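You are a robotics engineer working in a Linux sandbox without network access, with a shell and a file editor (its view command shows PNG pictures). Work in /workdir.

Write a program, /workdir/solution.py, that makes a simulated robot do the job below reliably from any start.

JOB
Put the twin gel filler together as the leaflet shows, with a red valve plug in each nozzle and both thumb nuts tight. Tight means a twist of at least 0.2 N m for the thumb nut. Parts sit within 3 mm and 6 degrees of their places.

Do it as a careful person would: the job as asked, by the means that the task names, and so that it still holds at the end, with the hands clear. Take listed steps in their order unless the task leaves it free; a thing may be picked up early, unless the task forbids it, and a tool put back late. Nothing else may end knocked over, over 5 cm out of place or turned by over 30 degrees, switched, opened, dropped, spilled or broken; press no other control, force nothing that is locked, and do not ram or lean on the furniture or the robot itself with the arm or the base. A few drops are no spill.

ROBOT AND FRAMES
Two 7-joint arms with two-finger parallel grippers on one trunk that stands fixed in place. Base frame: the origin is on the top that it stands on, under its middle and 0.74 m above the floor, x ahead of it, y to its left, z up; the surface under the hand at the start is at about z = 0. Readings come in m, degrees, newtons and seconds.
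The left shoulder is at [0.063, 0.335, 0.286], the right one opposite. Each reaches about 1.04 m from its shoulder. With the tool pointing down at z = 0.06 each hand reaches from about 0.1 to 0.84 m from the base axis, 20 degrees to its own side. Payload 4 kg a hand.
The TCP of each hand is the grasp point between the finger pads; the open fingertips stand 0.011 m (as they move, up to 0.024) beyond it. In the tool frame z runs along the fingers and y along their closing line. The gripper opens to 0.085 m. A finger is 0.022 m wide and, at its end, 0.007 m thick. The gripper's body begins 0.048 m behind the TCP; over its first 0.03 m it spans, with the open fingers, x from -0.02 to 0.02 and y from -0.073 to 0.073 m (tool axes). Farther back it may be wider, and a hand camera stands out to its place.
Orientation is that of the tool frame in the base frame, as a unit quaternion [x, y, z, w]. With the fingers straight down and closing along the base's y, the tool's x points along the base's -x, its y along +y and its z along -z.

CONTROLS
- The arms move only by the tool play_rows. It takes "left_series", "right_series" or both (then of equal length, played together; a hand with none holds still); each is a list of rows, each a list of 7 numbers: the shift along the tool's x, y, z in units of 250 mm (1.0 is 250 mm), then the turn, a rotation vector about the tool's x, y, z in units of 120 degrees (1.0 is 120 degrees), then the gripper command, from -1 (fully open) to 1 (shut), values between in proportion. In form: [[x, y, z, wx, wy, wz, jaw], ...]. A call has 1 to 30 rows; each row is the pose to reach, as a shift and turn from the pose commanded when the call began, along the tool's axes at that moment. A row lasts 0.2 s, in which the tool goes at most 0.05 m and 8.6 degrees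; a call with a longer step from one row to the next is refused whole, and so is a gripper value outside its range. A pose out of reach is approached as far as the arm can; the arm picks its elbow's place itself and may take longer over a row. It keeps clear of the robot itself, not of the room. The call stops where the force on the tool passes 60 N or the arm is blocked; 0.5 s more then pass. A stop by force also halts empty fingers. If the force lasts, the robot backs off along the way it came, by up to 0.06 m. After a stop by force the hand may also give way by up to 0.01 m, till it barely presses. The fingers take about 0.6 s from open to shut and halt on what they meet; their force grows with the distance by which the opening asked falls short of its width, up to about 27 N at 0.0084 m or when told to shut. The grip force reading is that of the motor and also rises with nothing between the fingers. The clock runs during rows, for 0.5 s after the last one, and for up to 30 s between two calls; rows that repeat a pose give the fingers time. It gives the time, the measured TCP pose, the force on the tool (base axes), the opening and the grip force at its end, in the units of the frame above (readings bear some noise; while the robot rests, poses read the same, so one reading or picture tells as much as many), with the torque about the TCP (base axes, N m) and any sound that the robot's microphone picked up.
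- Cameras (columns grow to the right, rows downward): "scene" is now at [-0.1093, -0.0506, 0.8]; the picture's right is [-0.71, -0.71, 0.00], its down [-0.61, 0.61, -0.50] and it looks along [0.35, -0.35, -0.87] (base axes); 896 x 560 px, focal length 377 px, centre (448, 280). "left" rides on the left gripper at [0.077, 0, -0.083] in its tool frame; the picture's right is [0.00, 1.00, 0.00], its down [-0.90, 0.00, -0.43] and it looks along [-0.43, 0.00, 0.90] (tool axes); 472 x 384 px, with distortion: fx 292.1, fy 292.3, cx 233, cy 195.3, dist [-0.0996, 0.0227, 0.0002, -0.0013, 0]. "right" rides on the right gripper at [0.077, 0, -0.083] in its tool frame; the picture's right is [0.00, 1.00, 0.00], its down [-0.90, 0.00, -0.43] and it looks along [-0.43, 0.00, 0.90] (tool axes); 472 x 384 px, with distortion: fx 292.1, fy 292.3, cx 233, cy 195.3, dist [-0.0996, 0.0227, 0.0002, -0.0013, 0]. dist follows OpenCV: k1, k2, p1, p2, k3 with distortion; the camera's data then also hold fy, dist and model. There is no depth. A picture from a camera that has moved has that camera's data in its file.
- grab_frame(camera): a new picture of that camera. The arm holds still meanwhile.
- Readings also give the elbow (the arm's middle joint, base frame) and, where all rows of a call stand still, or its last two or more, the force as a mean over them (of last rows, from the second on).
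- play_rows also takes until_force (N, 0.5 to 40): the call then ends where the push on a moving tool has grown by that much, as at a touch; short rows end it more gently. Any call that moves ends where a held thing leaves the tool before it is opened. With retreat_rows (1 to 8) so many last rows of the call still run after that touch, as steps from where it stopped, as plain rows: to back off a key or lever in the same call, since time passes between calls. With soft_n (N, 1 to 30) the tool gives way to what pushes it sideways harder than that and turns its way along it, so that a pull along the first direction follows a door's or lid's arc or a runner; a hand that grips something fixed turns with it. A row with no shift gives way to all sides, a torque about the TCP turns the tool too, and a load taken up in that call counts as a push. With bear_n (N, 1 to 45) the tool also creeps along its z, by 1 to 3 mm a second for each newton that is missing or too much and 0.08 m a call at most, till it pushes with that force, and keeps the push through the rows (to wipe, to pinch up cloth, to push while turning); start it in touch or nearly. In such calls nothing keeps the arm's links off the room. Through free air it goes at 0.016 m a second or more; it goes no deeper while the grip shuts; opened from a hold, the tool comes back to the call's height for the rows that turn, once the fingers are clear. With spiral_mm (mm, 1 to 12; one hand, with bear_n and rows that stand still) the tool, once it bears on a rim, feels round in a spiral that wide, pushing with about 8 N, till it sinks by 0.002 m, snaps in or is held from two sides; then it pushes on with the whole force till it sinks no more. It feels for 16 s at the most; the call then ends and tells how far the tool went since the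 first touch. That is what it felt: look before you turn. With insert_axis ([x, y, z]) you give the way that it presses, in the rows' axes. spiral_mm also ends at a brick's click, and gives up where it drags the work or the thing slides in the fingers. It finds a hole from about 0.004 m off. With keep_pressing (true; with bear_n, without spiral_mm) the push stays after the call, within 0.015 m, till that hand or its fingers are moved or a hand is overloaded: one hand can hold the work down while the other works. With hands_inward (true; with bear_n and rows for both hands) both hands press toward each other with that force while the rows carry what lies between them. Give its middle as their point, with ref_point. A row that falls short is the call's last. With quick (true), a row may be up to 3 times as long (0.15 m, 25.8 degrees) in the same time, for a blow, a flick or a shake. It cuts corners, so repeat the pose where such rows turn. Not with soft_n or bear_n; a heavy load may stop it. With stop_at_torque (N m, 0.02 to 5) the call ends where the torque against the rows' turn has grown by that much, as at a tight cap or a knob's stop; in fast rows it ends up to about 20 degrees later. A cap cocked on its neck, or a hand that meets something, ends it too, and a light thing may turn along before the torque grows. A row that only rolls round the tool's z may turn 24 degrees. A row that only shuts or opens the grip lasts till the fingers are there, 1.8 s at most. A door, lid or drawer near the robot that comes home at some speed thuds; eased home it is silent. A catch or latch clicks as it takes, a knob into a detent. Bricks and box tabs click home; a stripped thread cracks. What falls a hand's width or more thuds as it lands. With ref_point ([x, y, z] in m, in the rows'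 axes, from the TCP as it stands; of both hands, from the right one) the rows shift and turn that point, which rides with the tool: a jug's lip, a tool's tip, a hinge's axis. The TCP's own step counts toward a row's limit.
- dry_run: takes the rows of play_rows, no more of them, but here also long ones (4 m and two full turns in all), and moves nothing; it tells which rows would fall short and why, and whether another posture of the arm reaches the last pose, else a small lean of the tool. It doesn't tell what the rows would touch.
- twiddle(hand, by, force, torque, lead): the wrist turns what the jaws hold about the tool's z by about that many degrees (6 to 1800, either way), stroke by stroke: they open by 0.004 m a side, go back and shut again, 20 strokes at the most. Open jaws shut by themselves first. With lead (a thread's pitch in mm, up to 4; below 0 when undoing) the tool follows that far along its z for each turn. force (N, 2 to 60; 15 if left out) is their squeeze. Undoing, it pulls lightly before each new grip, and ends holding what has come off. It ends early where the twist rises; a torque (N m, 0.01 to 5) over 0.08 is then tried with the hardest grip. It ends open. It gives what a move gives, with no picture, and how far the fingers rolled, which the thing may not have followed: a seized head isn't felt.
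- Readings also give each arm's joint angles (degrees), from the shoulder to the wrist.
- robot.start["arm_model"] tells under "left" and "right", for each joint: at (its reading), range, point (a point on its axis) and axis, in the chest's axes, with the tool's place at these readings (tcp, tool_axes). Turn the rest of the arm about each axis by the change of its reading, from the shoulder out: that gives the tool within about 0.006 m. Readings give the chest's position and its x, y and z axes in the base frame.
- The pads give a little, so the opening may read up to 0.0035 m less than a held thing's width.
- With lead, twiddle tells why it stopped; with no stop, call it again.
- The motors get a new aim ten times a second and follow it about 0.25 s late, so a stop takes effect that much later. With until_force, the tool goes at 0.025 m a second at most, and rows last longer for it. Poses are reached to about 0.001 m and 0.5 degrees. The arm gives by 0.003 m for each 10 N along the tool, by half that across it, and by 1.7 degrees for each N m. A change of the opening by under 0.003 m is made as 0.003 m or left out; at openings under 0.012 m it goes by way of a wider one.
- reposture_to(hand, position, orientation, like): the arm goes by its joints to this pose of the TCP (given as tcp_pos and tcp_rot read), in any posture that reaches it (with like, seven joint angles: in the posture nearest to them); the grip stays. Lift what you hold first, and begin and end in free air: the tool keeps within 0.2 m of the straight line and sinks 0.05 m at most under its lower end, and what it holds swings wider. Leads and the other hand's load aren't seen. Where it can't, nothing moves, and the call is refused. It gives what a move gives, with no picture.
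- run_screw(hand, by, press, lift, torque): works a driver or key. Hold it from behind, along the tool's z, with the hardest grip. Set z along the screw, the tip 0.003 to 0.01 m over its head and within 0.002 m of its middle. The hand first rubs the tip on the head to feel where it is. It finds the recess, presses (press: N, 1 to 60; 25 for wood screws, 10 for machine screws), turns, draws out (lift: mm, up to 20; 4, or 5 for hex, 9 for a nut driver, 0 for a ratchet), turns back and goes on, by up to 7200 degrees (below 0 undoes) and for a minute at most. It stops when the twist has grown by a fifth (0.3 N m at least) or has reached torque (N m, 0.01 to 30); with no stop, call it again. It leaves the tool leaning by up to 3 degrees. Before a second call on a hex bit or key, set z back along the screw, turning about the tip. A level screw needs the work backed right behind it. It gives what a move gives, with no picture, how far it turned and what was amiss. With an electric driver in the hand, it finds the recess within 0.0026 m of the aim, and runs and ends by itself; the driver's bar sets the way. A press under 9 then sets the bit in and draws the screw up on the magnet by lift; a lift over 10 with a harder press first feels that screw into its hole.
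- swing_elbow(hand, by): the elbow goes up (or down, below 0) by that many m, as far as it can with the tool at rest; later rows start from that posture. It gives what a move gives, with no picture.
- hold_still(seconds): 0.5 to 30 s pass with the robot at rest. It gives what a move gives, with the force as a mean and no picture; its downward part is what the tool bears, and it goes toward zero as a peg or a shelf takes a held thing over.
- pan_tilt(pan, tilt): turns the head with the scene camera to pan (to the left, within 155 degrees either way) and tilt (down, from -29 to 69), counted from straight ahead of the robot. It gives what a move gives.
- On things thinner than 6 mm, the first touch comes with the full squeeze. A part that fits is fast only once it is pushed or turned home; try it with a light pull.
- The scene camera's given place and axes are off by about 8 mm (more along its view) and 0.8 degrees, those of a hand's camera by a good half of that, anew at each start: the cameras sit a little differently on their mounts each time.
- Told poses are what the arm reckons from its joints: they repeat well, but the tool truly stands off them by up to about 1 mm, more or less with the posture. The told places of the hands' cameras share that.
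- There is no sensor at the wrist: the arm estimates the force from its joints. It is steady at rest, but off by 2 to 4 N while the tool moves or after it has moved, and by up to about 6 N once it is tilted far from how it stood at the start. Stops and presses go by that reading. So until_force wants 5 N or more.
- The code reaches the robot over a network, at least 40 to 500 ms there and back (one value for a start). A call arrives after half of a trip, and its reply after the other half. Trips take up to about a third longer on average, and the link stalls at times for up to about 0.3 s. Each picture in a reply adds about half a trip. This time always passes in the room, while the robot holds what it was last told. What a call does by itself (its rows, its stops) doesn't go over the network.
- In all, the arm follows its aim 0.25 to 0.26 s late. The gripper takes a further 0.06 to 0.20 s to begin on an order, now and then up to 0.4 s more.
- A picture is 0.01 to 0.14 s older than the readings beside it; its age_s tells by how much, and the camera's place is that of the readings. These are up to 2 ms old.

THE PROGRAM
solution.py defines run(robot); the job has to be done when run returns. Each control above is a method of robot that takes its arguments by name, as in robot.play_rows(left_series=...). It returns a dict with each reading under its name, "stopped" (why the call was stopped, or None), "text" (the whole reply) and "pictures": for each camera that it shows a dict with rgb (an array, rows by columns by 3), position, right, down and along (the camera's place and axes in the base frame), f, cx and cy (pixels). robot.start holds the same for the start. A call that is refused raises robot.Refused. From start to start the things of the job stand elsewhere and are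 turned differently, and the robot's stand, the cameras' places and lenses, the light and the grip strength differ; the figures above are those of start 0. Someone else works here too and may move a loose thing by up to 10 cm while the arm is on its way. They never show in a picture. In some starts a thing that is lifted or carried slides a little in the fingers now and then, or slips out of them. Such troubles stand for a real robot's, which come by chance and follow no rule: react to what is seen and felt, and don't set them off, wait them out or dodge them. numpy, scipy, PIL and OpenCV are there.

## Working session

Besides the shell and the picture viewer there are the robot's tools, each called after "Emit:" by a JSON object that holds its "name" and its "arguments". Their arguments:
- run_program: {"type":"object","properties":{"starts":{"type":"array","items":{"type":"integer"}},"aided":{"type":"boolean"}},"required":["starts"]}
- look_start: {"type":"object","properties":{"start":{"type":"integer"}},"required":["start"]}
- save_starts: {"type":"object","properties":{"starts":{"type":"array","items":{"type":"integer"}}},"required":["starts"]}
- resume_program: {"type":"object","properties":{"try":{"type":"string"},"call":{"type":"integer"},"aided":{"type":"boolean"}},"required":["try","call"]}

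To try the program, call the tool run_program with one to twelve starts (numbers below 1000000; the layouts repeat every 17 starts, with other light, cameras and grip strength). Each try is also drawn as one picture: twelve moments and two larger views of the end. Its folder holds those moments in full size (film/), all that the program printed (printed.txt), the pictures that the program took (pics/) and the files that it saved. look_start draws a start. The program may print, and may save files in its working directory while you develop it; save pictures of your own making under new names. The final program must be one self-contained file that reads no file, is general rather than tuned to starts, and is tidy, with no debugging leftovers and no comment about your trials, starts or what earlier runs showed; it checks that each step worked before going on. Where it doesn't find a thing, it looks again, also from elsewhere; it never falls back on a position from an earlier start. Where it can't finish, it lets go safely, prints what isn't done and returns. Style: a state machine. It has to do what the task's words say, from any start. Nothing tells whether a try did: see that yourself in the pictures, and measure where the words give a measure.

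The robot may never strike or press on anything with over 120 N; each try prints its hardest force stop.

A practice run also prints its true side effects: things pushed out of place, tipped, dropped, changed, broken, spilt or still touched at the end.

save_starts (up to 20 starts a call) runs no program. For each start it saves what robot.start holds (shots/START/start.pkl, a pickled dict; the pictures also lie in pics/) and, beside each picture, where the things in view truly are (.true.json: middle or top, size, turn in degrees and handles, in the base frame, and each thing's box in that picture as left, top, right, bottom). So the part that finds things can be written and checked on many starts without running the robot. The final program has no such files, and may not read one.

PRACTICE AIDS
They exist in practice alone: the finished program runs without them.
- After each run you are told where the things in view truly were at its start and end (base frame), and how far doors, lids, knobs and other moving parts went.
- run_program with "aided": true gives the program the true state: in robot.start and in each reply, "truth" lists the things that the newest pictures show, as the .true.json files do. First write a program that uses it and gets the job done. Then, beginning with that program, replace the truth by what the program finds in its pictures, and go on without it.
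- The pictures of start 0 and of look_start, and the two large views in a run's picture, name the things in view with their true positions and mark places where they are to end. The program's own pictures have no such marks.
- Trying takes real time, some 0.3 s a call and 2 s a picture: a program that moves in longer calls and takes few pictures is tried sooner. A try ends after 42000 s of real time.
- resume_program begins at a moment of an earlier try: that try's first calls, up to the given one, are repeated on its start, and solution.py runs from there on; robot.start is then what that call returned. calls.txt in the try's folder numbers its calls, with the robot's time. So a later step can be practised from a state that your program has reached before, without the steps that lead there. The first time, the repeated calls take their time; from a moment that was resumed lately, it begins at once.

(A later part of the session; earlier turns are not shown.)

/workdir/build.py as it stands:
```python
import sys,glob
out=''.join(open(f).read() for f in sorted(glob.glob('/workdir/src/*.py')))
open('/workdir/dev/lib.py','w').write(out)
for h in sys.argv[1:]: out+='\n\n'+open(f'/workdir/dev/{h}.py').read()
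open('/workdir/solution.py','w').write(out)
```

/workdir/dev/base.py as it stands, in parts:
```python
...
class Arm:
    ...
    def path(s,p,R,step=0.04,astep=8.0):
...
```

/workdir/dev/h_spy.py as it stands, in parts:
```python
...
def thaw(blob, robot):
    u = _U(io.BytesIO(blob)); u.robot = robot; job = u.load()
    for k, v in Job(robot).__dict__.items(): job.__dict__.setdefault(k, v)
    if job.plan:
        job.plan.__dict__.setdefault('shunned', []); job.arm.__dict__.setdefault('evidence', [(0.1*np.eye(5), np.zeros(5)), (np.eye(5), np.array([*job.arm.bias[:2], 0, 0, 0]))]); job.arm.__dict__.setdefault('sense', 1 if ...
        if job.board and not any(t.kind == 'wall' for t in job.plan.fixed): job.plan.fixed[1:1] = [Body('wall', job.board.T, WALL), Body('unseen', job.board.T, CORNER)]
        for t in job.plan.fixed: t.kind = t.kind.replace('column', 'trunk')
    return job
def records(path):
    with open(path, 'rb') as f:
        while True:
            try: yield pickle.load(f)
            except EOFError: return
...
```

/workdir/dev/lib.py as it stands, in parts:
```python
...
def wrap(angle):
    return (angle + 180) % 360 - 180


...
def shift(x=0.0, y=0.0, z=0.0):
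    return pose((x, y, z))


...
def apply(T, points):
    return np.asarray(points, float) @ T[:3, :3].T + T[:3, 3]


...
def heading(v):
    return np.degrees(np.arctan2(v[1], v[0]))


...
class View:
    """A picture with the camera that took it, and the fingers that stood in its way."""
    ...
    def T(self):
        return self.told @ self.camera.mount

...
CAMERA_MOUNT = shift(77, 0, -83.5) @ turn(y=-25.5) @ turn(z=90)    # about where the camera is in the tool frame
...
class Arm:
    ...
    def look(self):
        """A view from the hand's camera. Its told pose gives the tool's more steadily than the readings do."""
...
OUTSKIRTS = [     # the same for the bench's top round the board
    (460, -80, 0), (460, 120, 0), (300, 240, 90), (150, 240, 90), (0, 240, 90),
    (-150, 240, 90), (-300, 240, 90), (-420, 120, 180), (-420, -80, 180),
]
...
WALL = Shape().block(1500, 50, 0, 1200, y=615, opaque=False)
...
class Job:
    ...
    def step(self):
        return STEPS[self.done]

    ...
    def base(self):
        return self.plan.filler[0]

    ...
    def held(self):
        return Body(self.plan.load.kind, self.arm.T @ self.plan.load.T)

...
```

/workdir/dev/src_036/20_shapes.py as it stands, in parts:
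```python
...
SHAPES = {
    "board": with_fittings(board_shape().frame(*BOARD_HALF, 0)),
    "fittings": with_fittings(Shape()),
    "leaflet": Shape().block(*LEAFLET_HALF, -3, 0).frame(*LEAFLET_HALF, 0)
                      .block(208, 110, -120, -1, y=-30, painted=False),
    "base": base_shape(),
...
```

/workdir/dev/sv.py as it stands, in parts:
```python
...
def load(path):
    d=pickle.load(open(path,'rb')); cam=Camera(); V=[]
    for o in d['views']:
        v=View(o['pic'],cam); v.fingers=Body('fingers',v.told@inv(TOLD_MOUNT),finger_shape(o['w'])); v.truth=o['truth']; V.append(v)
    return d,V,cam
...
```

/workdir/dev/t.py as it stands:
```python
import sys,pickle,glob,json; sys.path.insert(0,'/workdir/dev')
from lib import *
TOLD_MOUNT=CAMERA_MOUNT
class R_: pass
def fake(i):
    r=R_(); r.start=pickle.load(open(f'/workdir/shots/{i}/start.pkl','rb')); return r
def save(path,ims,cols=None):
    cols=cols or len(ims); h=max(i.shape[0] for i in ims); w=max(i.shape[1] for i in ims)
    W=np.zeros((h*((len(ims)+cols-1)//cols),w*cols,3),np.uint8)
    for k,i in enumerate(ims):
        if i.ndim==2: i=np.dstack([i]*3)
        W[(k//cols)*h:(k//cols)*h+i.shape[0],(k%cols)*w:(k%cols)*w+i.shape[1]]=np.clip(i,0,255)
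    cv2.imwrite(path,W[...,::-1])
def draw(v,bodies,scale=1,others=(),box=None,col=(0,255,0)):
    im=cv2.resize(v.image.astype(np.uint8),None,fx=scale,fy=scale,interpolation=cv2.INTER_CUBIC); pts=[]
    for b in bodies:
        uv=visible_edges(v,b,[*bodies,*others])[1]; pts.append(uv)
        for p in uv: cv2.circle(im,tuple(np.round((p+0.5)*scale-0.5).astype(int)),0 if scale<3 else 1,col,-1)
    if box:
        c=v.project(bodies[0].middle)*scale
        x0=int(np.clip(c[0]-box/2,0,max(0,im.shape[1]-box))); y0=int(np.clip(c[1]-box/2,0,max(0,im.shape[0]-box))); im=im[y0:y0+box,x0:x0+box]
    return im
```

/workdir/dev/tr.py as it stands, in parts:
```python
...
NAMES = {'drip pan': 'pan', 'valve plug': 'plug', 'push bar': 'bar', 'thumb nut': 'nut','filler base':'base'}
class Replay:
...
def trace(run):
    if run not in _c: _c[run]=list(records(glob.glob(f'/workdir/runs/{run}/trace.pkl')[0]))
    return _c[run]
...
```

```bash
cd /workdir/dev && sed -n '/^def base_shape/,/^def plate_shape/p;/^def pan_shape/,/^def bar_shape/p' ../src/20_shapes.py; cat > q16.py <<'EOF'
from tr import *
import os
np.set_printoptions(precision=2,suppress=True,linewidth=220)
for d in sorted(glob.glob('/workdir/runs/036_*')+glob.glob('/workdir/runs/032_*')):
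    run=os.path.basename(d); R=list(records(d+'/trace.pkl')); truth=None; k=0
    for i,r in enumerate(R):
        if r.get('call')=='grab_frame' and 'reply' in r: truth=r['reply'].get('truth')
        if r.get('state')=='insert':
            j=thaw(r['job'],Replay(R,0))
            if j.done>0: break
            if not j.final: continue
            t={NAMES.get(x['name'],x['name']):x for x in truth}
            if 'pan' not in t or 'base' not in t: continue
            if k==0 and run.endswith('105'): print(t['pan'],t['base'])
            Bi=inv(j.base.T); look=[q for q in R[:i] if q.get('call')=='grab_frame'][-1]
            v=View(look['reply']['pictures'][j.arm.side],j.arm.camera)
            # tool at the look
            prev=[q for q in R[:i] if q.get('state')=='line_up'][-1]; j0=thaw(prev['job'],Replay(R,0))
            x,y,*off=np.linalg.lstsq(*map(np.concatenate,zip(*j.arm.evidence)),rcond=None)[0]
            tool=v.told@inv(CAMERA_MOUNT)@inv(shift(*off)); held=tool@j.plan.load.T
            eh=(apply(Bi,apply(held,SHAPES['pan'].middle))-apply(Bi,1000*np.array(t['pan']['centre'])))
            eb=(apply(Bi,j.base.middle)-apply(Bi,1000*np.array(t['base']['centre'])))
            nxt=[q['state'] for q in R[i+1:] if 'state' in q][:3]
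            print(run[4:],r['n'],'held err',eh,'base err',eb[:2],'rel',(eh-eb)[:2],'yaw held',round(wrap(2*(heading(held[:3,0])-t['pan'].get('turn',t['pan'].get('yaw',0))))/2,1),'base',round(wrap(2*(heading(j.base.T[:3,0])-t['base'].get('turn',t['base'].get('yaw',0))))/2,1),'lean',j.task.grasp.lean,'toolY',(Bi@tool)[1,3].round(),nxt); k+=1
EOF
python3 q16.py | cut -c1-330
```

```text
def base_shape():
    shape = Shape().block(100, 55, 0, 12).frame(99.2, 54.2, 12)
    for side in (-1, 1):
        x = side * POST_X
        shape.rod(8, 12, 72, x, painted=False).ring(8, 72, x)
        shape.rod(4, 72, POST_TOP, x, painted=False).ring(3.2, POST_TOP, x)
        for hx, hy, cx, cy in ((30, 2, 0, side * 32), (2, 16, side * 65, 0)):
            shape.block(hx, hy, 12, 16, cx, cy, painted=False).frame(hx, hy, 16, cx, cy).frame(hx, hy, 12, cx, cy)
    return shape


def plate_shape(post_hole, bore_hole):
def pan_shape():
    shape = Shape().block(62, 29, 0, 2).frame(61.7, 28.7, 15.5, corner=6).frame(59.3, 26.4, 15.5, corner=6)
    for side in (-1, 1):
        shape.block(62, 1.25, 0, 15.5, y=side * 27.75, painted=False)
        shape.block(1.25, 29, 0, 15.5, x=side * 60.75, painted=False)
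    shape.painted = Shape().block(61, 28.5, 0, 15.5).painted
    return shape


def bar_shape():
start51 43 held err [ 0.93 -0.12 -0.29] base err [ 1.35 -0.04] rel [-0.42 -0.08] yaw held 0.0 base 0.0 lean 0 toolY -28.0 ['release', 'try_floor', 'advance']
start52 45 held err [-1.31  0.29 -0.14] base err [-0.86  0.25] rel [-0.45  0.04] yaw held -0.5 base -0.1 lean 0 toolY -28.0 ['release', 'try_floor', 'choose']
start52 71 held err [-1.08 -0.43  1.87] base err [-0.92  0.13] rel [-0.16 -0.56] yaw held -0.1 base -0.2 lean 0 toolY -27.0 ['release', 'try_floor', 'choose']
start52 97 held err [-1.21 -0.4   1.62] base err [-0.83  0.13] rel [-0.38 -0.54] yaw held -0.2 base -0.2 lean 0 toolY -26.0 ['carry', 'line_up', 'insert']
start52 105 held err [-1.75 -0.47  1.14] base err [-0.93  0.38] rel [-0.82 -0.86] yaw held -0.3 base -0.1 lean 0 toolY -27.0 ['release', 'try_floor', 'advance']
start54 45 held err [1.13 0.22 0.58] base err [0.73 0.5 ] rel [ 0.41 -0.28] yaw held 0.5 base -0.4 lean 0 toolY -28.0 ['release', 'try_floor', 'advance']
start55 69 held err [-0.61  0.69 -0.04] base err [-0.8   0.26] rel [0.19 0.43] yaw held 0.6 base -0.1 lean 0 toolY -28.0 ['release', 'try_floor', 'choose']
start55 95 held err [-2.04  0.13  2.42] base err [-0.85  0.33] rel [-1.19 -0.2 ] yaw held -0.0 base -0.0 lean 0 toolY -28.0 ['release', 'try_floor', 'choose']
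start55 121 held err [-1.7  -0.05  1.71] base err [-0.99  0.29] rel [-0.71 -0.34] yaw held 0.0 base -0.0 lean 0 toolY -27.0 ['release', 'try_floor', 'choose']
start55 147 held err [-2.19  0.17  1.91] base err [-0.94  0.25] rel [-1.25 -0.08] yaw held -0.1 base -0.1 lean 0 toolY -27.0 ['release', 'try_floor', 'choose']
start55 173 held err [-1.79  0.13  1.33] base err [-0.81  0.07] rel [-0.98  0.07] yaw held 0.4 base -0.0 lean 0 toolY -27.0 ['release', 'try_floor', 'choose']
start55 199 held err [-2.06 -0.02  1.66] base err [-0.91  0.12] rel [-1.15 -0.14] yaw held 0.2 base -0.1 lean 0 toolY -27.0 ['release', 'try_floor', 'choose']
start55 225 held err [-1.64 -0.6   2.53] base err [-1.03 -0.12] rel [-0.62 -0.48] yaw held 0.0 base -0.2 lean 0 toolY -28.0 ['carry', 'line_up', 'insert']
start55 233 held err [-1.48 -0.4   1.52] base err [-0.88  0.06] rel [-0.59 -0.46] yaw held 0.1 base -0.1 lean 0 toolY -27.0 ['release', 'try_floor', 'choose']
start55 262 held err [0.62 0.39 2.02] base err [-0.96 -0.07] rel [1.58 0.46] yaw held 0.4 base -0.1 lean 0 toolY -28.0 ['carry', 'line_up', 'insert']
start55 270 held err [1.49 0.18 2.2 ] base err [-0.78 -0.03] rel [2.27 0.21] yaw held -0.2 base -0.2 lean 0 toolY -28.0 ['release', 'try_floor', 'choose']
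start55 299 held err [-1.48 -0.34  1.96] base err [-0.9  -0.08] rel [-0.58 -0.26] yaw held 0.0 base -0.1 lean 0 toolY -27.0 ['release', 'try_floor', 'choose']
start55 325 held err [-1.84 -0.75  1.5 ] base err [-0.85  0.14] rel [-0.98 -0.89] yaw held -0.2 base -0.1 lean 0 toolY -27.0 ['release', 'try_floor', 'choose']
start55 351 held err [-2.09 -0.32  2.25] base err [-1.08 -0.17] rel [-1.01 -0.15] yaw held -0.2 base -0.2 lean 0 toolY -27.0 ['release', 'try_floor', 'choose']
start55 377 held err [-1.65  0.6   1.49] base err [-1.1  -0.28] rel [-0.55  0.88] yaw held -0.0 base -0.2 lean 0 toolY -27.0 ['release', 'try_floor', 'choose']
start55 403 held err [-2.12 -0.01  2.47] base err [-1.02 -0.29] rel [-1.09  0.28] yaw held -0.0 base -0.2 lean 0 toolY -27.0 ['release', 'try_floor', 'choose']
start55 429 held err [-1.6  -0.54  2.18] base err [-0.88 -0.2 ] rel [-0.72 -0.34] yaw held -0.4 base -0.2 lean 0 toolY -27.0 ['release', 'try_floor', 'choose']
start55 455 held err [-1.72 -0.29  1.96] base err [-0.93  0.01] rel [-0.79 -0.31] yaw held 0.2 base -0.1 lean 0 toolY -27.0 ['release', 'try_floor', 'choose']
start55 481 held err [-2.24 -1.    1.37] base err [-1.12 -0.29] rel [-1.12 -0.71] yaw held 0.1 base -0.2 lean 0 toolY -27.0 ['carry', 'line_up', 'insert']
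start55 489 held err [-2.57 -0.58  1.54] base err [-1.1  -0.32] rel [-1.47 -0.26] yaw held -0.3 base -0.2 lean 0 toolY -26.0 ['release', 'try_floor', 'choose']
start55 515 held err [-1.79 -0.64  2.03] base err [-0.79 -0.29] rel [-1.   -0.34] yaw held -0.3 base -0.3 lean 0 toolY -27.0 ['release', 'try_floor', 'choose']
start55 541 held err [-1.91 -0.04  1.6 ] base err [-0.97 -0.29] rel [-0.94  0.26] yaw held -0.2 base -0.2 lean 0 toolY -27.0 ['release', 'try_floor', 'choose']
start55 567 held err [-1.73 -0.56  1.86] base err [-1.24 -0.28] rel [-0.49 -0.28] yaw held 0.0 base -0.2 lean 0 toolY -27.0 ['carry', 'line_up', 'insert']
start55 575 held err [-1.86 -0.77  2.11] base err [-1.32 -0.6 ] rel [-0.54 -0.18] yaw held 0.1 base -0.2 lean 0 toolY -26.0 ['release', 'try_floor', 'choose']
start55 601 held err [-1.9  -0.87  1.26] base err [-1.18 -0.41] rel [-0.72 -0.46] yaw held 0.1 base -0.1 lean 0 toolY -26.0 ['release', 'try_floor', 'choose']
start55 627 held err [-1.69  0.62  1.71] base err [-1.36 -0.26] rel [-0.33  0.88] yaw held 0.0 base -0.1 lean 0 toolY -28.0 ['release', 'try_floor', 'choose']
start55 653 held err [-2.25  0.37  1.61] base err [-1.04 -0.39] rel [-1.2   0.76] yaw held 0.7 base -0.2 lean 0 toolY -27.0 ['carry', 'line_up', 'insert']
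start55 661 held err [-2.1   0.14  1.74] base err [-0.97 -0.4 ] rel [-1.13  0.53] yaw held 0.7 base -0.2 lean 0 toolY -28.0 ['release', 'try_floor', 'choose']
start55 687 held err [-2.44  0.16  1.24] base err [-1.14 -0.29] rel [-1.3   0.45] yaw held -0.2 base -0.2 lean 0 toolY -27.0 ['release', 'try_floor', 'choose']
start55 713 held err [-1.91 -0.84  2.01] base err [-1.15 -0.4 ] rel [-0.76 -0.44] yaw held 0.0 base -0.1 lean 0 toolY -27.0 ['release', 'try_floor', 'choose']
start55 739 held err [-1.41 -0.37  1.53] base err [-1.1  -0.36] rel [-0.31 -0.01] yaw held -0.1 base -0.1 lean 0 toolY -27.0 ['release', 'try_floor', 'give_up']
start56 42 held err [-0.45 -1.56  1.97] base err [-0.06 -0.94] rel [-0.39 -0.62] yaw held -0.0 base -0.1 lean 0 toolY -28.0 ['release', 'try_floor', 'choose']
start56 75 held err [-0.49 -0.35  1.42] base err [ 0.09 -0.89] rel [-0.58  0.54] yaw held -0.4 base -0.2 lean 0 toolY -27.0 ['release', 'try_floor', 'choose']
start56 101 held err [-1.4  -1.33  1.06] base err [-0.28 -0.9 ] rel [-1.12 -0.42] yaw held -0.2 base -0.1 lean 0 toolY -27.0 ['carry', 'line_up', 'insert']
start56 109 held err [-1.58 -1.27  1.15] base err [ 0.08 -1.01] rel [-1.66 -0.27] yaw held -0.1 base -0.1 lean 0 toolY -27.0 ['release', 'try_floor', 'choose']
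start56 142 held err [-0.08 -1.1   1.76] base err [ 0.08 -0.96] rel [-0.16 -0.14] yaw held -0.2 base -0.1 lean 0 toolY -27.0 ['carry', 'line_up', 'insert']
start56 150 held err [-0.56 -1.2   0.8 ] base err [ 0.1  -1.33] rel [-0.66  0.13] yaw held 0.1 base -0.1 lean 0 toolY -28.0 ['release', 'try_floor', 'advance']
start57 38 held err [-1.01  0.64  0.34] base err [-0.7   0.95] rel [-0.32 -0.3 ] yaw held -0.0 base -0.1 lean 0 toolY -28.0 ['release', 'try_floor', 'advance']
start58 43 held err [-1.1  -0.67 -0.55] base err [-0.84 -0.81] rel [-0.26  0.14] yaw held 0.1 base -0.1 lean 0 toolY -28.0 ['release', 'try_floor', 'advance']
start59 43 held err [-1.   -1.5   0.38] base err [-0.41 -0.82] rel [-0.58 -0.67] yaw held 0.7 base -0.2 lean 0 toolY -27.0 ['release', 'try_floor', 'advance']
start60 35 held err [-0.27 -0.2  -0.5 ] base err [ 0.2  -1.04] rel [-0.47  0.83] yaw held 0.0 base -0.2 lean 0 toolY -29.0 ['release', 'try_floor', 'choose']
start60 61 held err [-0.64 -1.33  1.32] base err [ 0.21 -0.97] rel [-0.85 -0.35] yaw held 0.7 base -0.2 lean 0 toolY -28.0 ['release', 'try_floor', 'choose']
start60 87 held err [-0.6  -0.25  1.7 ] base err [ 0.35 -0.91] rel [-0.95  0.66] yaw held -0.1 base -0.2 lean 0 toolY -28.0 ['release', 'try_floor', 'choose']
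start60 113 held err [-1.81 -1.52  2.11] base err [ 0.33 -1.09] rel [-2.13 -0.43] yaw held -0.2 base -0.2 lean 0 toolY -27.0 ['carry', 'line_up', 'insert']
start60 121 held err [-2.16 -1.24  1.31] base err [ 0.13 -1.12] rel [-2.29 -0.12] yaw held -0.1 base -0.2 lean 0 toolY -27.0 ['release', 'try_floor', 'choose']
start60 150 held err [-0.95 -0.74  1.63] base err [ 0.03 -1.05] rel [-0.99  0.31] yaw held -0.0 base -0.1 lean 0 toolY -28.0 ['release', 'try_floor', 'choose']
start60 183 held err [-0.2  -1.09  2.27] base err [ 0.22 -1.22] rel [-0.41  0.13] yaw held 0.3 base -0.2 lean 0 toolY -27.0 ['release', 'try_floor', 'choose']
start60 209 held err [-1.08 -1.24  1.42] base err [ 0.21 -1.35] rel [-1.29  0.11] yaw held -0.3 base -0.1 lean 0 toolY -27.0 ['release', 'try_floor', 'choose']
start60 242 held err [-0.04 -1.11  2.16] base err [ 0.15 -1.35] rel [-0.19  0.24] yaw held 0.6 base -0.2 lean 0 toolY -27.0 ['release', 'try_floor', 'choose']
start60 275 held err [-1.   -1.37  1.63] base err [ 0.26 -1.29] rel [-1.26 -0.07] yaw held -0.5 base -0.1 lean 0 toolY -27.0 ['release', 'try_floor', 'choose']
start60 301 held err [-0.48 -1.19  1.95] base err [ 0.26 -1.3 ] rel [-0.75  0.11] yaw held -0.2 base -0.1 lean 0 toolY -27.0 ['release', 'try_floor', 'advance']
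{'name': 'drip pan', 'centre': [0.463, -0.313, 0.042], 'size': [0.124, 0.058, 0.016], 'yaw': 134.0, 'tilt': 4, 'foot_top_z': [0.032, 0.052]} {'name': 'filler base', 'centre': [0.463, -0.314, 0.092], 'size': [0.2, 0.11, 0.168], 'yaw': 135.0, 'tilt': 0, 'foot_top_z': [0.008, 0.176]}
start105 43 held err [-2.15 -0.56 -0.42] base err [-1.07 -0.67] rel [-1.08  0.11] yaw held 0.6 base -0.1 lean 0 toolY -27.0 ['release', 'try_floor', 'search']
start105 76 held err [-2.1  -0.25 -0.15] base err [-1.19 -0.59] rel [-0.92  0.34] yaw held 0.1 base -0.1 lean 0 toolY -28.0 ['carry', 'line_up', 'insert']
start105 84 held err [-2.71 -1.28 -1.21] base err [-1.19 -0.48] rel [-1.52 -0.8 ] yaw held 0.1 base -0.0 lean 0 toolY -27.0 ['release', 'try_floor', 'search']
start105 118 held err [-1.48 -1.02  0.73] base err [-1.4  -0.65] rel [-0.08 -0.37] yaw held 0.6 base -0.1 lean 0 toolY -27.0 ['release', 'try_floor', 'advance']
start110 43 held err [-1.02  0.5   0.76] base err [-0.31  0.4 ] rel [-0.71  0.1 ] yaw held 0.6 base -0.1 lean 0 toolY -27.0 ['release', 'try_floor', 'advance']
start111 36 held err [-0.89  2.82 -0.95] base err [-0.54  1.04] rel [-0.35  1.78] yaw held -0.3 base -0.2 lean 0 toolY -29.0 ['carry', 'line_up', 'insert']
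start111 44 held err [ 0.17  2.84 -2.11] base err [-0.25  1.04] rel [0.42 1.81] yaw held -0.6 base -0.2 lean 0 toolY -29.0 ['release', 'try_floor', 'search']
start111 79 held err [1.71 1.22 0.81] base err [-0.66  0.9 ] rel [2.37 0.32] yaw held -0.0 base -0.1 lean 0 toolY -28.0 ['carry', 'line_up', 'insert']
start111 87 held err [0.71 0.74 0.26] base err [-0.6  0.9] rel [ 1.3  -0.16] yaw held -0.1 base -0.1 lean 0 toolY -27.0 ['release', 'try_floor', 'advance']
start112 45 held err [-0.67 -1.82 -1.91] base err [-0.54 -1.96] rel [-0.13  0.14] yaw held -0.2 base -0.1 lean 0 toolY -27.0 ['release', 'try_floor', 'advance']
start113 35 held err [-1.34 -1.06 -0.5 ] base err [-0.27 -0.33] rel [-1.07 -0.73] yaw held 0.1 base -0.0 lean 0 toolY 28.0 ['release', 'try_floor', 'advance']
start114 39 held err [1.14 1.75 0.31] base err [1.55 1.57] rel [-0.41  0.19] yaw held 0.1 base 0.0 lean 0 toolY -27.0 ['carry', 'line_up', 'insert']
start114 47 held err [ 1.57  1.69 -0.26] base err [1.69 1.64] rel [-0.13  0.05] yaw held 0.6 base 0.0 lean 0 toolY -28.0 ['release', 'try_floor', 'advance']
start115 35 held err [-0.33 -0.77  0.36] base err [ 0.67 -0.86] rel [-1.    0.09] yaw held -0.2 base 0.0 lean 0 toolY -28.0 ['release', 'try_floor', 'advance']
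start116 35 held err [-2.23  0.12 -0.25] base err [-1.58  0.32] rel [-0.65 -0.19] yaw held 0.7 base -0.1 lean 0 toolY -28.0 ['release', 'try_floor', 'advance']
start117 35 held err [-0.26 -0.63  0.41] base err [ 0.64 -0.89] rel [-0.9   0.26] yaw held -0.2 base -0.2 lean 0 toolY -27.0 ['carry', 'line_up', 'insert']
start117 43 held err [-0.32 -0.65 -0.45] base err [ 0.76 -0.83] rel [-1.08  0.18] yaw held -0.2 base -0.2 lean 0 toolY -27.0 ['release', 'try_floor', 'advance']
start118 35 held err [-3.06  1.02 -0.38] base err [-0.41 -0.21] rel [-2.65  1.23] yaw held 0.3 base -0.1 lean 0 toolY -29.0 ['release', 'try_floor', 'search']
start118 68 held err [-0.98  0.17 -0.64] base err [-0.42 -0.37] rel [-0.56  0.54] yaw held 0.1 base -0.1 lean 0 toolY -27.0 ['carry', 'line_up', 'insert']
start118 76 held err [-0.81 -0.21 -0.66] base err [-0.55 -0.09] rel [-0.26 -0.13] yaw held 0.1 base -0.0 lean 0 toolY -27.0 ['release', 'try_floor', 'advance']
start119 52 held err [ 0.92  0.04 -0.17] base err [1.31 0.21] rel [-0.39 -0.17] yaw held -0.2 base -0.2 lean 0 toolY -27.0 ['release', 'try_floor', 'advance']
start120 42 held err [-0.32 -0.14 -0.56] base err [-0.1  -0.77] rel [-0.22  0.63] yaw held -0.2 base -0.1 lean 0 toolY -27.0 ['carry', 'line_up', 'insert']
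start120 50 held err [-0.9  -0.57 -0.45] base err [-0.13 -0.79] rel [-0.76  0.22] yaw held 0.2 base -0.0 lean 0 toolY -27.0 ['release', 'try_floor', 'advance']
```

```bash
cd /workdir && echo '[["036_start111",255],["036_start105",442]]' > dev/resume.json
python3 build.py h_spy
```

```text
(no output)
```

Emit:
{"name": "resume_program", "arguments": {"try": "036_start105", "call": 442, "aided": true}}

```text
start 105: the program ran to its end; ended at 1224 s after 320 calls; force stops 0; side effects: none; picture: runs/037_start105/film.png
truly, at the start (base frame, m): drip pan middle [0.591, -0.611, 0.016], turned 177.0 degrees; nozzle plate middle [0.644, -0.481, 0.022], turned 135.0 degrees; nozzle middle [0.162, -0.061, 0.021], turned -137.0 degrees; valve plug middle [0.559, -0.188, 0.018], turned -161.0 degrees; barrel middle [0.354, -0.198, 0.036], turned 135.0 degrees; piston middle [0.403, -0.382, 0.055], turned -70.0 degrees; nozzle middle [0.22, -0.267, 0.021], turned 135.0 degrees; valve plug middle [0.145, -0.117, 0.01], turned 169.0 degrees; barrel middle [0.272, -0.207, 0.036], turned 104.0 degrees; piston middle [0.199, 0.008, 0.047], turned -33.0 degrees; clamp plate middle [0.702, -0.422, 0.022], turned 135.0 degrees; push bar middle [0.477, -0.112, 0.015], turned 154.0 degrees; thumb nut middle [0.207, -0.099, 0.014], turned -22.0 degrees; thumb nut middle [0.32, 0.069, 0.01], turned 93.0 degrees; leaflet middle [0.257, -0.597, 0.133], turned 132.0 degrees; filler base middle [0.463, -0.314, 0.092], turned 135.0 degrees
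truly, at the end (base frame, m): drip pan middle [0.464, -0.314, 0.028], turned 135.0 degrees; nozzle plate middle [0.464, -0.315, 0.084], turned 135.0 degrees; valve plug middle [0.488, -0.337, 0.101], turned -156.0 degrees; piston middle [0.441, -0.292, 0.15], turned -41.0 degrees; piston middle [0.487, -0.337, 0.15], turned -43.0 degrees; clamp plate middle [0.463, -0.315, 0.156], turned 135.0 degrees; push bar middle [0.464, -0.315, 0.193], turned 135.0 degrees; thumb nut middle [0.52, -0.371, 0.166], turned 14.0 degrees; thumb nut middle [0.407, -0.258, 0.166], turned -40.0 degrees; filler base middle [0.464, -0.314, 0.092], turned 135.0 degrees; filler board middle [0.495, -0.283, 0.018], turned 135.0 degrees; leaflet middle [0.257, -0.597, 0.133], turned 132.0 degrees
piston: set down for a better grasp
piston: in place
clamp plate: in place
nut: in place
nut: in place
bar: in place
The filler is put together.
```

```bash
cd /workdir/dev && ls ../runs | tail -3 && python3 tr.py 037_start105 | grep -a piston | tail -1 | cut -c1-700
```

```text
036_start119
036_start120
037_start105
 piston: 442 search, 455 choose, 455 search, 468 choose, 468 pick, 476 carry, 479 line_up, 482 insert, 484 release, 488 choose, 488 pick, 496 carry, 498 line_up, 501 insert, 503 push, 505 release, 508 press, 516 advance, 
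```

Emit:
{"name": "resume_program", "arguments": {"try": "036_start111", "call": 255, "aided": true}}

```text
start 111: the program ran to its end; ended at 1860 s after 756 calls; force stops 0; side effects: none; picture: runs/038_start111/film.png
truly, at the start (base frame, m): drip pan middle [0.649, -0.643, 0.016], turned -32.0 degrees; nozzle plate middle [0.679, -0.516, 0.022], turned 135.0 degrees; nozzle middle [0.156, -0.158, 0.021], turned -107.0 degrees; valve plug middle [0.554, -0.221, 0.018], turned 163.0 degrees; barrel middle [0.408, -0.397, 0.036], turned 168.0 degrees; piston middle [0.427, -0.516, 0.034], turned -71.0 degrees; nozzle middle [0.272, -0.236, 0.029], turned -9.0 degrees; valve plug middle [0.34, -0.271, 0.018], turned 56.0 degrees; barrel middle [0.464, -0.117, 0.036], turned 20.0 degrees; piston middle [0.425, -0.059, 0.055], turned 18.0 degrees; clamp plate middle [0.738, -0.457, 0.022], turned 135.0 degrees; push bar middle [0.624, -0.285, 0.015], turned 179.0 degrees; thumb nut middle [0.355, -0.133, 0.014], turned -97.0 degrees; thumb nut middle [0.203, -0.063, 0.006], turned 29.0 degrees; leaflet middle [0.328, -0.581, 0.133], turned 140.0 degrees; filler base middle [0.499, -0.35, 0.092], turned 135.0 degrees
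truly, at the end (base frame, m): drip pan middle [0.499, -0.349, 0.028], turned -45.0 degrees; nozzle plate middle [0.499, -0.349, 0.084], turned 135.0 degrees; valve plug middle [0.375, -0.22, 0.016], turned -160.0 degrees; barrel middle [0.408, -0.397, 0.036], turned 168.0 degrees; piston middle [0.427, -0.516, 0.034], turned -71.0 degrees; valve plug middle [0.523, -0.372, 0.101], turned 53.0 degrees; barrel middle [0.464, -0.117, 0.036], turned 20.0 degrees; piston middle [0.476, -0.327, 0.15], turned 168.0 degrees; clamp plate middle [0.499, -0.35, 0.121], turned 135.0 degrees; push bar middle [0.625, -0.285, 0.015], turned 179.0 degrees; thumb nut middle [0.355, -0.133, 0.014], turned -97.0 degrees; thumb nut middle [0.203, -0.063, 0.006], turned 29.0 degrees; filler base middle [0.499, -0.35, 0.092], turned 135.0 degrees; filler board middle [0.531, -0.318, 0.018], turned 135.0 degrees
piston: the way down is blocked
piston: put down to be taken anew
piston: it isn't where it was
piston: the way down is blocked
piston: put down to be taken anew
piston: it can't be put in place as it is held
piston: put down to be taken anew
piston: the filler isn't where it was
piston: in place
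clamp plate: it isn't where it was
clamp plate: it didn't stay as it was put
clamp plate: none was found
clamp plate: none was found
clamp plate: none was found
clamp plate: none was found
clamp plate: none was found
clamp plate: none was found
clamp plate: none was found
Not done: clamp plate, nut, nut, bar
```

```bash
cd /workdir/dev && head -8 ../runs/038_start111/printed.txt; python3 - <<'EOF'
from tr import *
R=trace('038_start111')
r=[r for r in R if 'state' in r][0]; j=thaw(r['job'],Replay(R,0)); print('first state',r['n'],r['state'],'step',j.done,j.step.kind,'base at',j.base.T[:3,3])
for run,n in(('036_start111',255),('036_start105',442)):
    Q=trace(run); print(run,[(q['n'],q['call'],q['reply'].get('time')) for q in Q if q.get('call') and n-1<=q['n']<=n])
EOF
```

```text
piston: the way down is blocked
piston: put down to be taken anew
piston: it isn't where it was
piston: the way down is blocked
piston: put down to be taken anew
piston: it can't be put in place as it is held
piston: put down to be taken anew
piston: the filler isn't where it was
first state 442 search step 9 piston base at [ 464.1 -314.6    8. ]
036_start111 [(254, 'play_rows', 435.2), (255, 'grab_frame', None)]
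036_start105 [(441, 'play_rows', 680.6), (442, 'play_rows', 681.5)]
```

```bash
cd /workdir && echo '[["036_start111",255]]' > dev/resume.json
```

```text
(no output)
```

Emit:
{"name": "resume_program", "arguments": {"try": "036_start111", "call": 255, "aided": true}}

```text
start 111: the program ran to its end; ended at 1513 s after 629 calls; force stops 0; side effects: none; picture: runs/039_start111/film.png
truly, at the start (base frame, m): drip pan middle [0.649, -0.643, 0.016], turned -32.0 degrees; nozzle plate middle [0.679, -0.516, 0.022], turned 135.0 degrees; nozzle middle [0.156, -0.158, 0.021], turned -107.0 degrees; valve plug middle [0.554, -0.221, 0.018], turned 163.0 degrees; barrel middle [0.408, -0.397, 0.036], turned 168.0 degrees; piston middle [0.427, -0.516, 0.034], turned -71.0 degrees; nozzle middle [0.272, -0.236, 0.029], turned -9.0 degrees; valve plug middle [0.34, -0.271, 0.018], turned 56.0 degrees; barrel middle [0.464, -0.117, 0.036], turned 20.0 degrees; piston middle [0.425, -0.059, 0.055], turned 18.0 degrees; clamp plate middle [0.738, -0.457, 0.022], turned 135.0 degrees; push bar middle [0.624, -0.285, 0.015], turned 179.0 degrees; thumb nut middle [0.355, -0.133, 0.014], turned -97.0 degrees; thumb nut middle [0.203, -0.063, 0.006], turned 29.0 degrees; leaflet middle [0.328, -0.581, 0.133], turned 140.0 degrees; filler base middle [0.499, -0.35, 0.092], turned 135.0 degrees
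truly, at the end (base frame, m): drip pan middle [0.498, -0.348, 0.028], turned -45.0 degrees; nozzle plate middle [0.499, -0.349, 0.084], turned 135.0 degrees; nozzle middle [0.477, -0.327, 0.082], turned -152.0 degrees; piston middle [0.476, -0.327, 0.15], turned 1.0 degrees; piston middle [0.522, -0.372, 0.15], turned 21.0 degrees; clamp plate middle [0.498, -0.349, 0.156], turned 135.0 degrees; push bar middle [0.499, -0.349, 0.193], turned 134.0 degrees; thumb nut middle [0.442, -0.293, 0.166], turned -127.0 degrees; thumb nut middle [0.555, -0.406, 0.166], turned 11.0 degrees; filler base middle [0.498, -0.349, 0.092], turned 135.0 degrees; filler board middle [0.53, -0.318, 0.018], turned 135.0 degrees; leaflet middle [0.328, -0.581, 0.133], turned 140.0 degrees
plug: laid on its side for a better grasp
plug: set down for a better grasp
plug: in place
barrel: in place
barrel: in place
piston: in place
piston: it slipped out of the fingers
piston: the way down is blocked
piston: put down to be taken anew
piston: it slipped out of the fingers
piston: in place
clamp plate: it slipped out of the fingers
clamp plate: in place
nut: in place
nut: in place
bar: in place
The filler is put together.
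```

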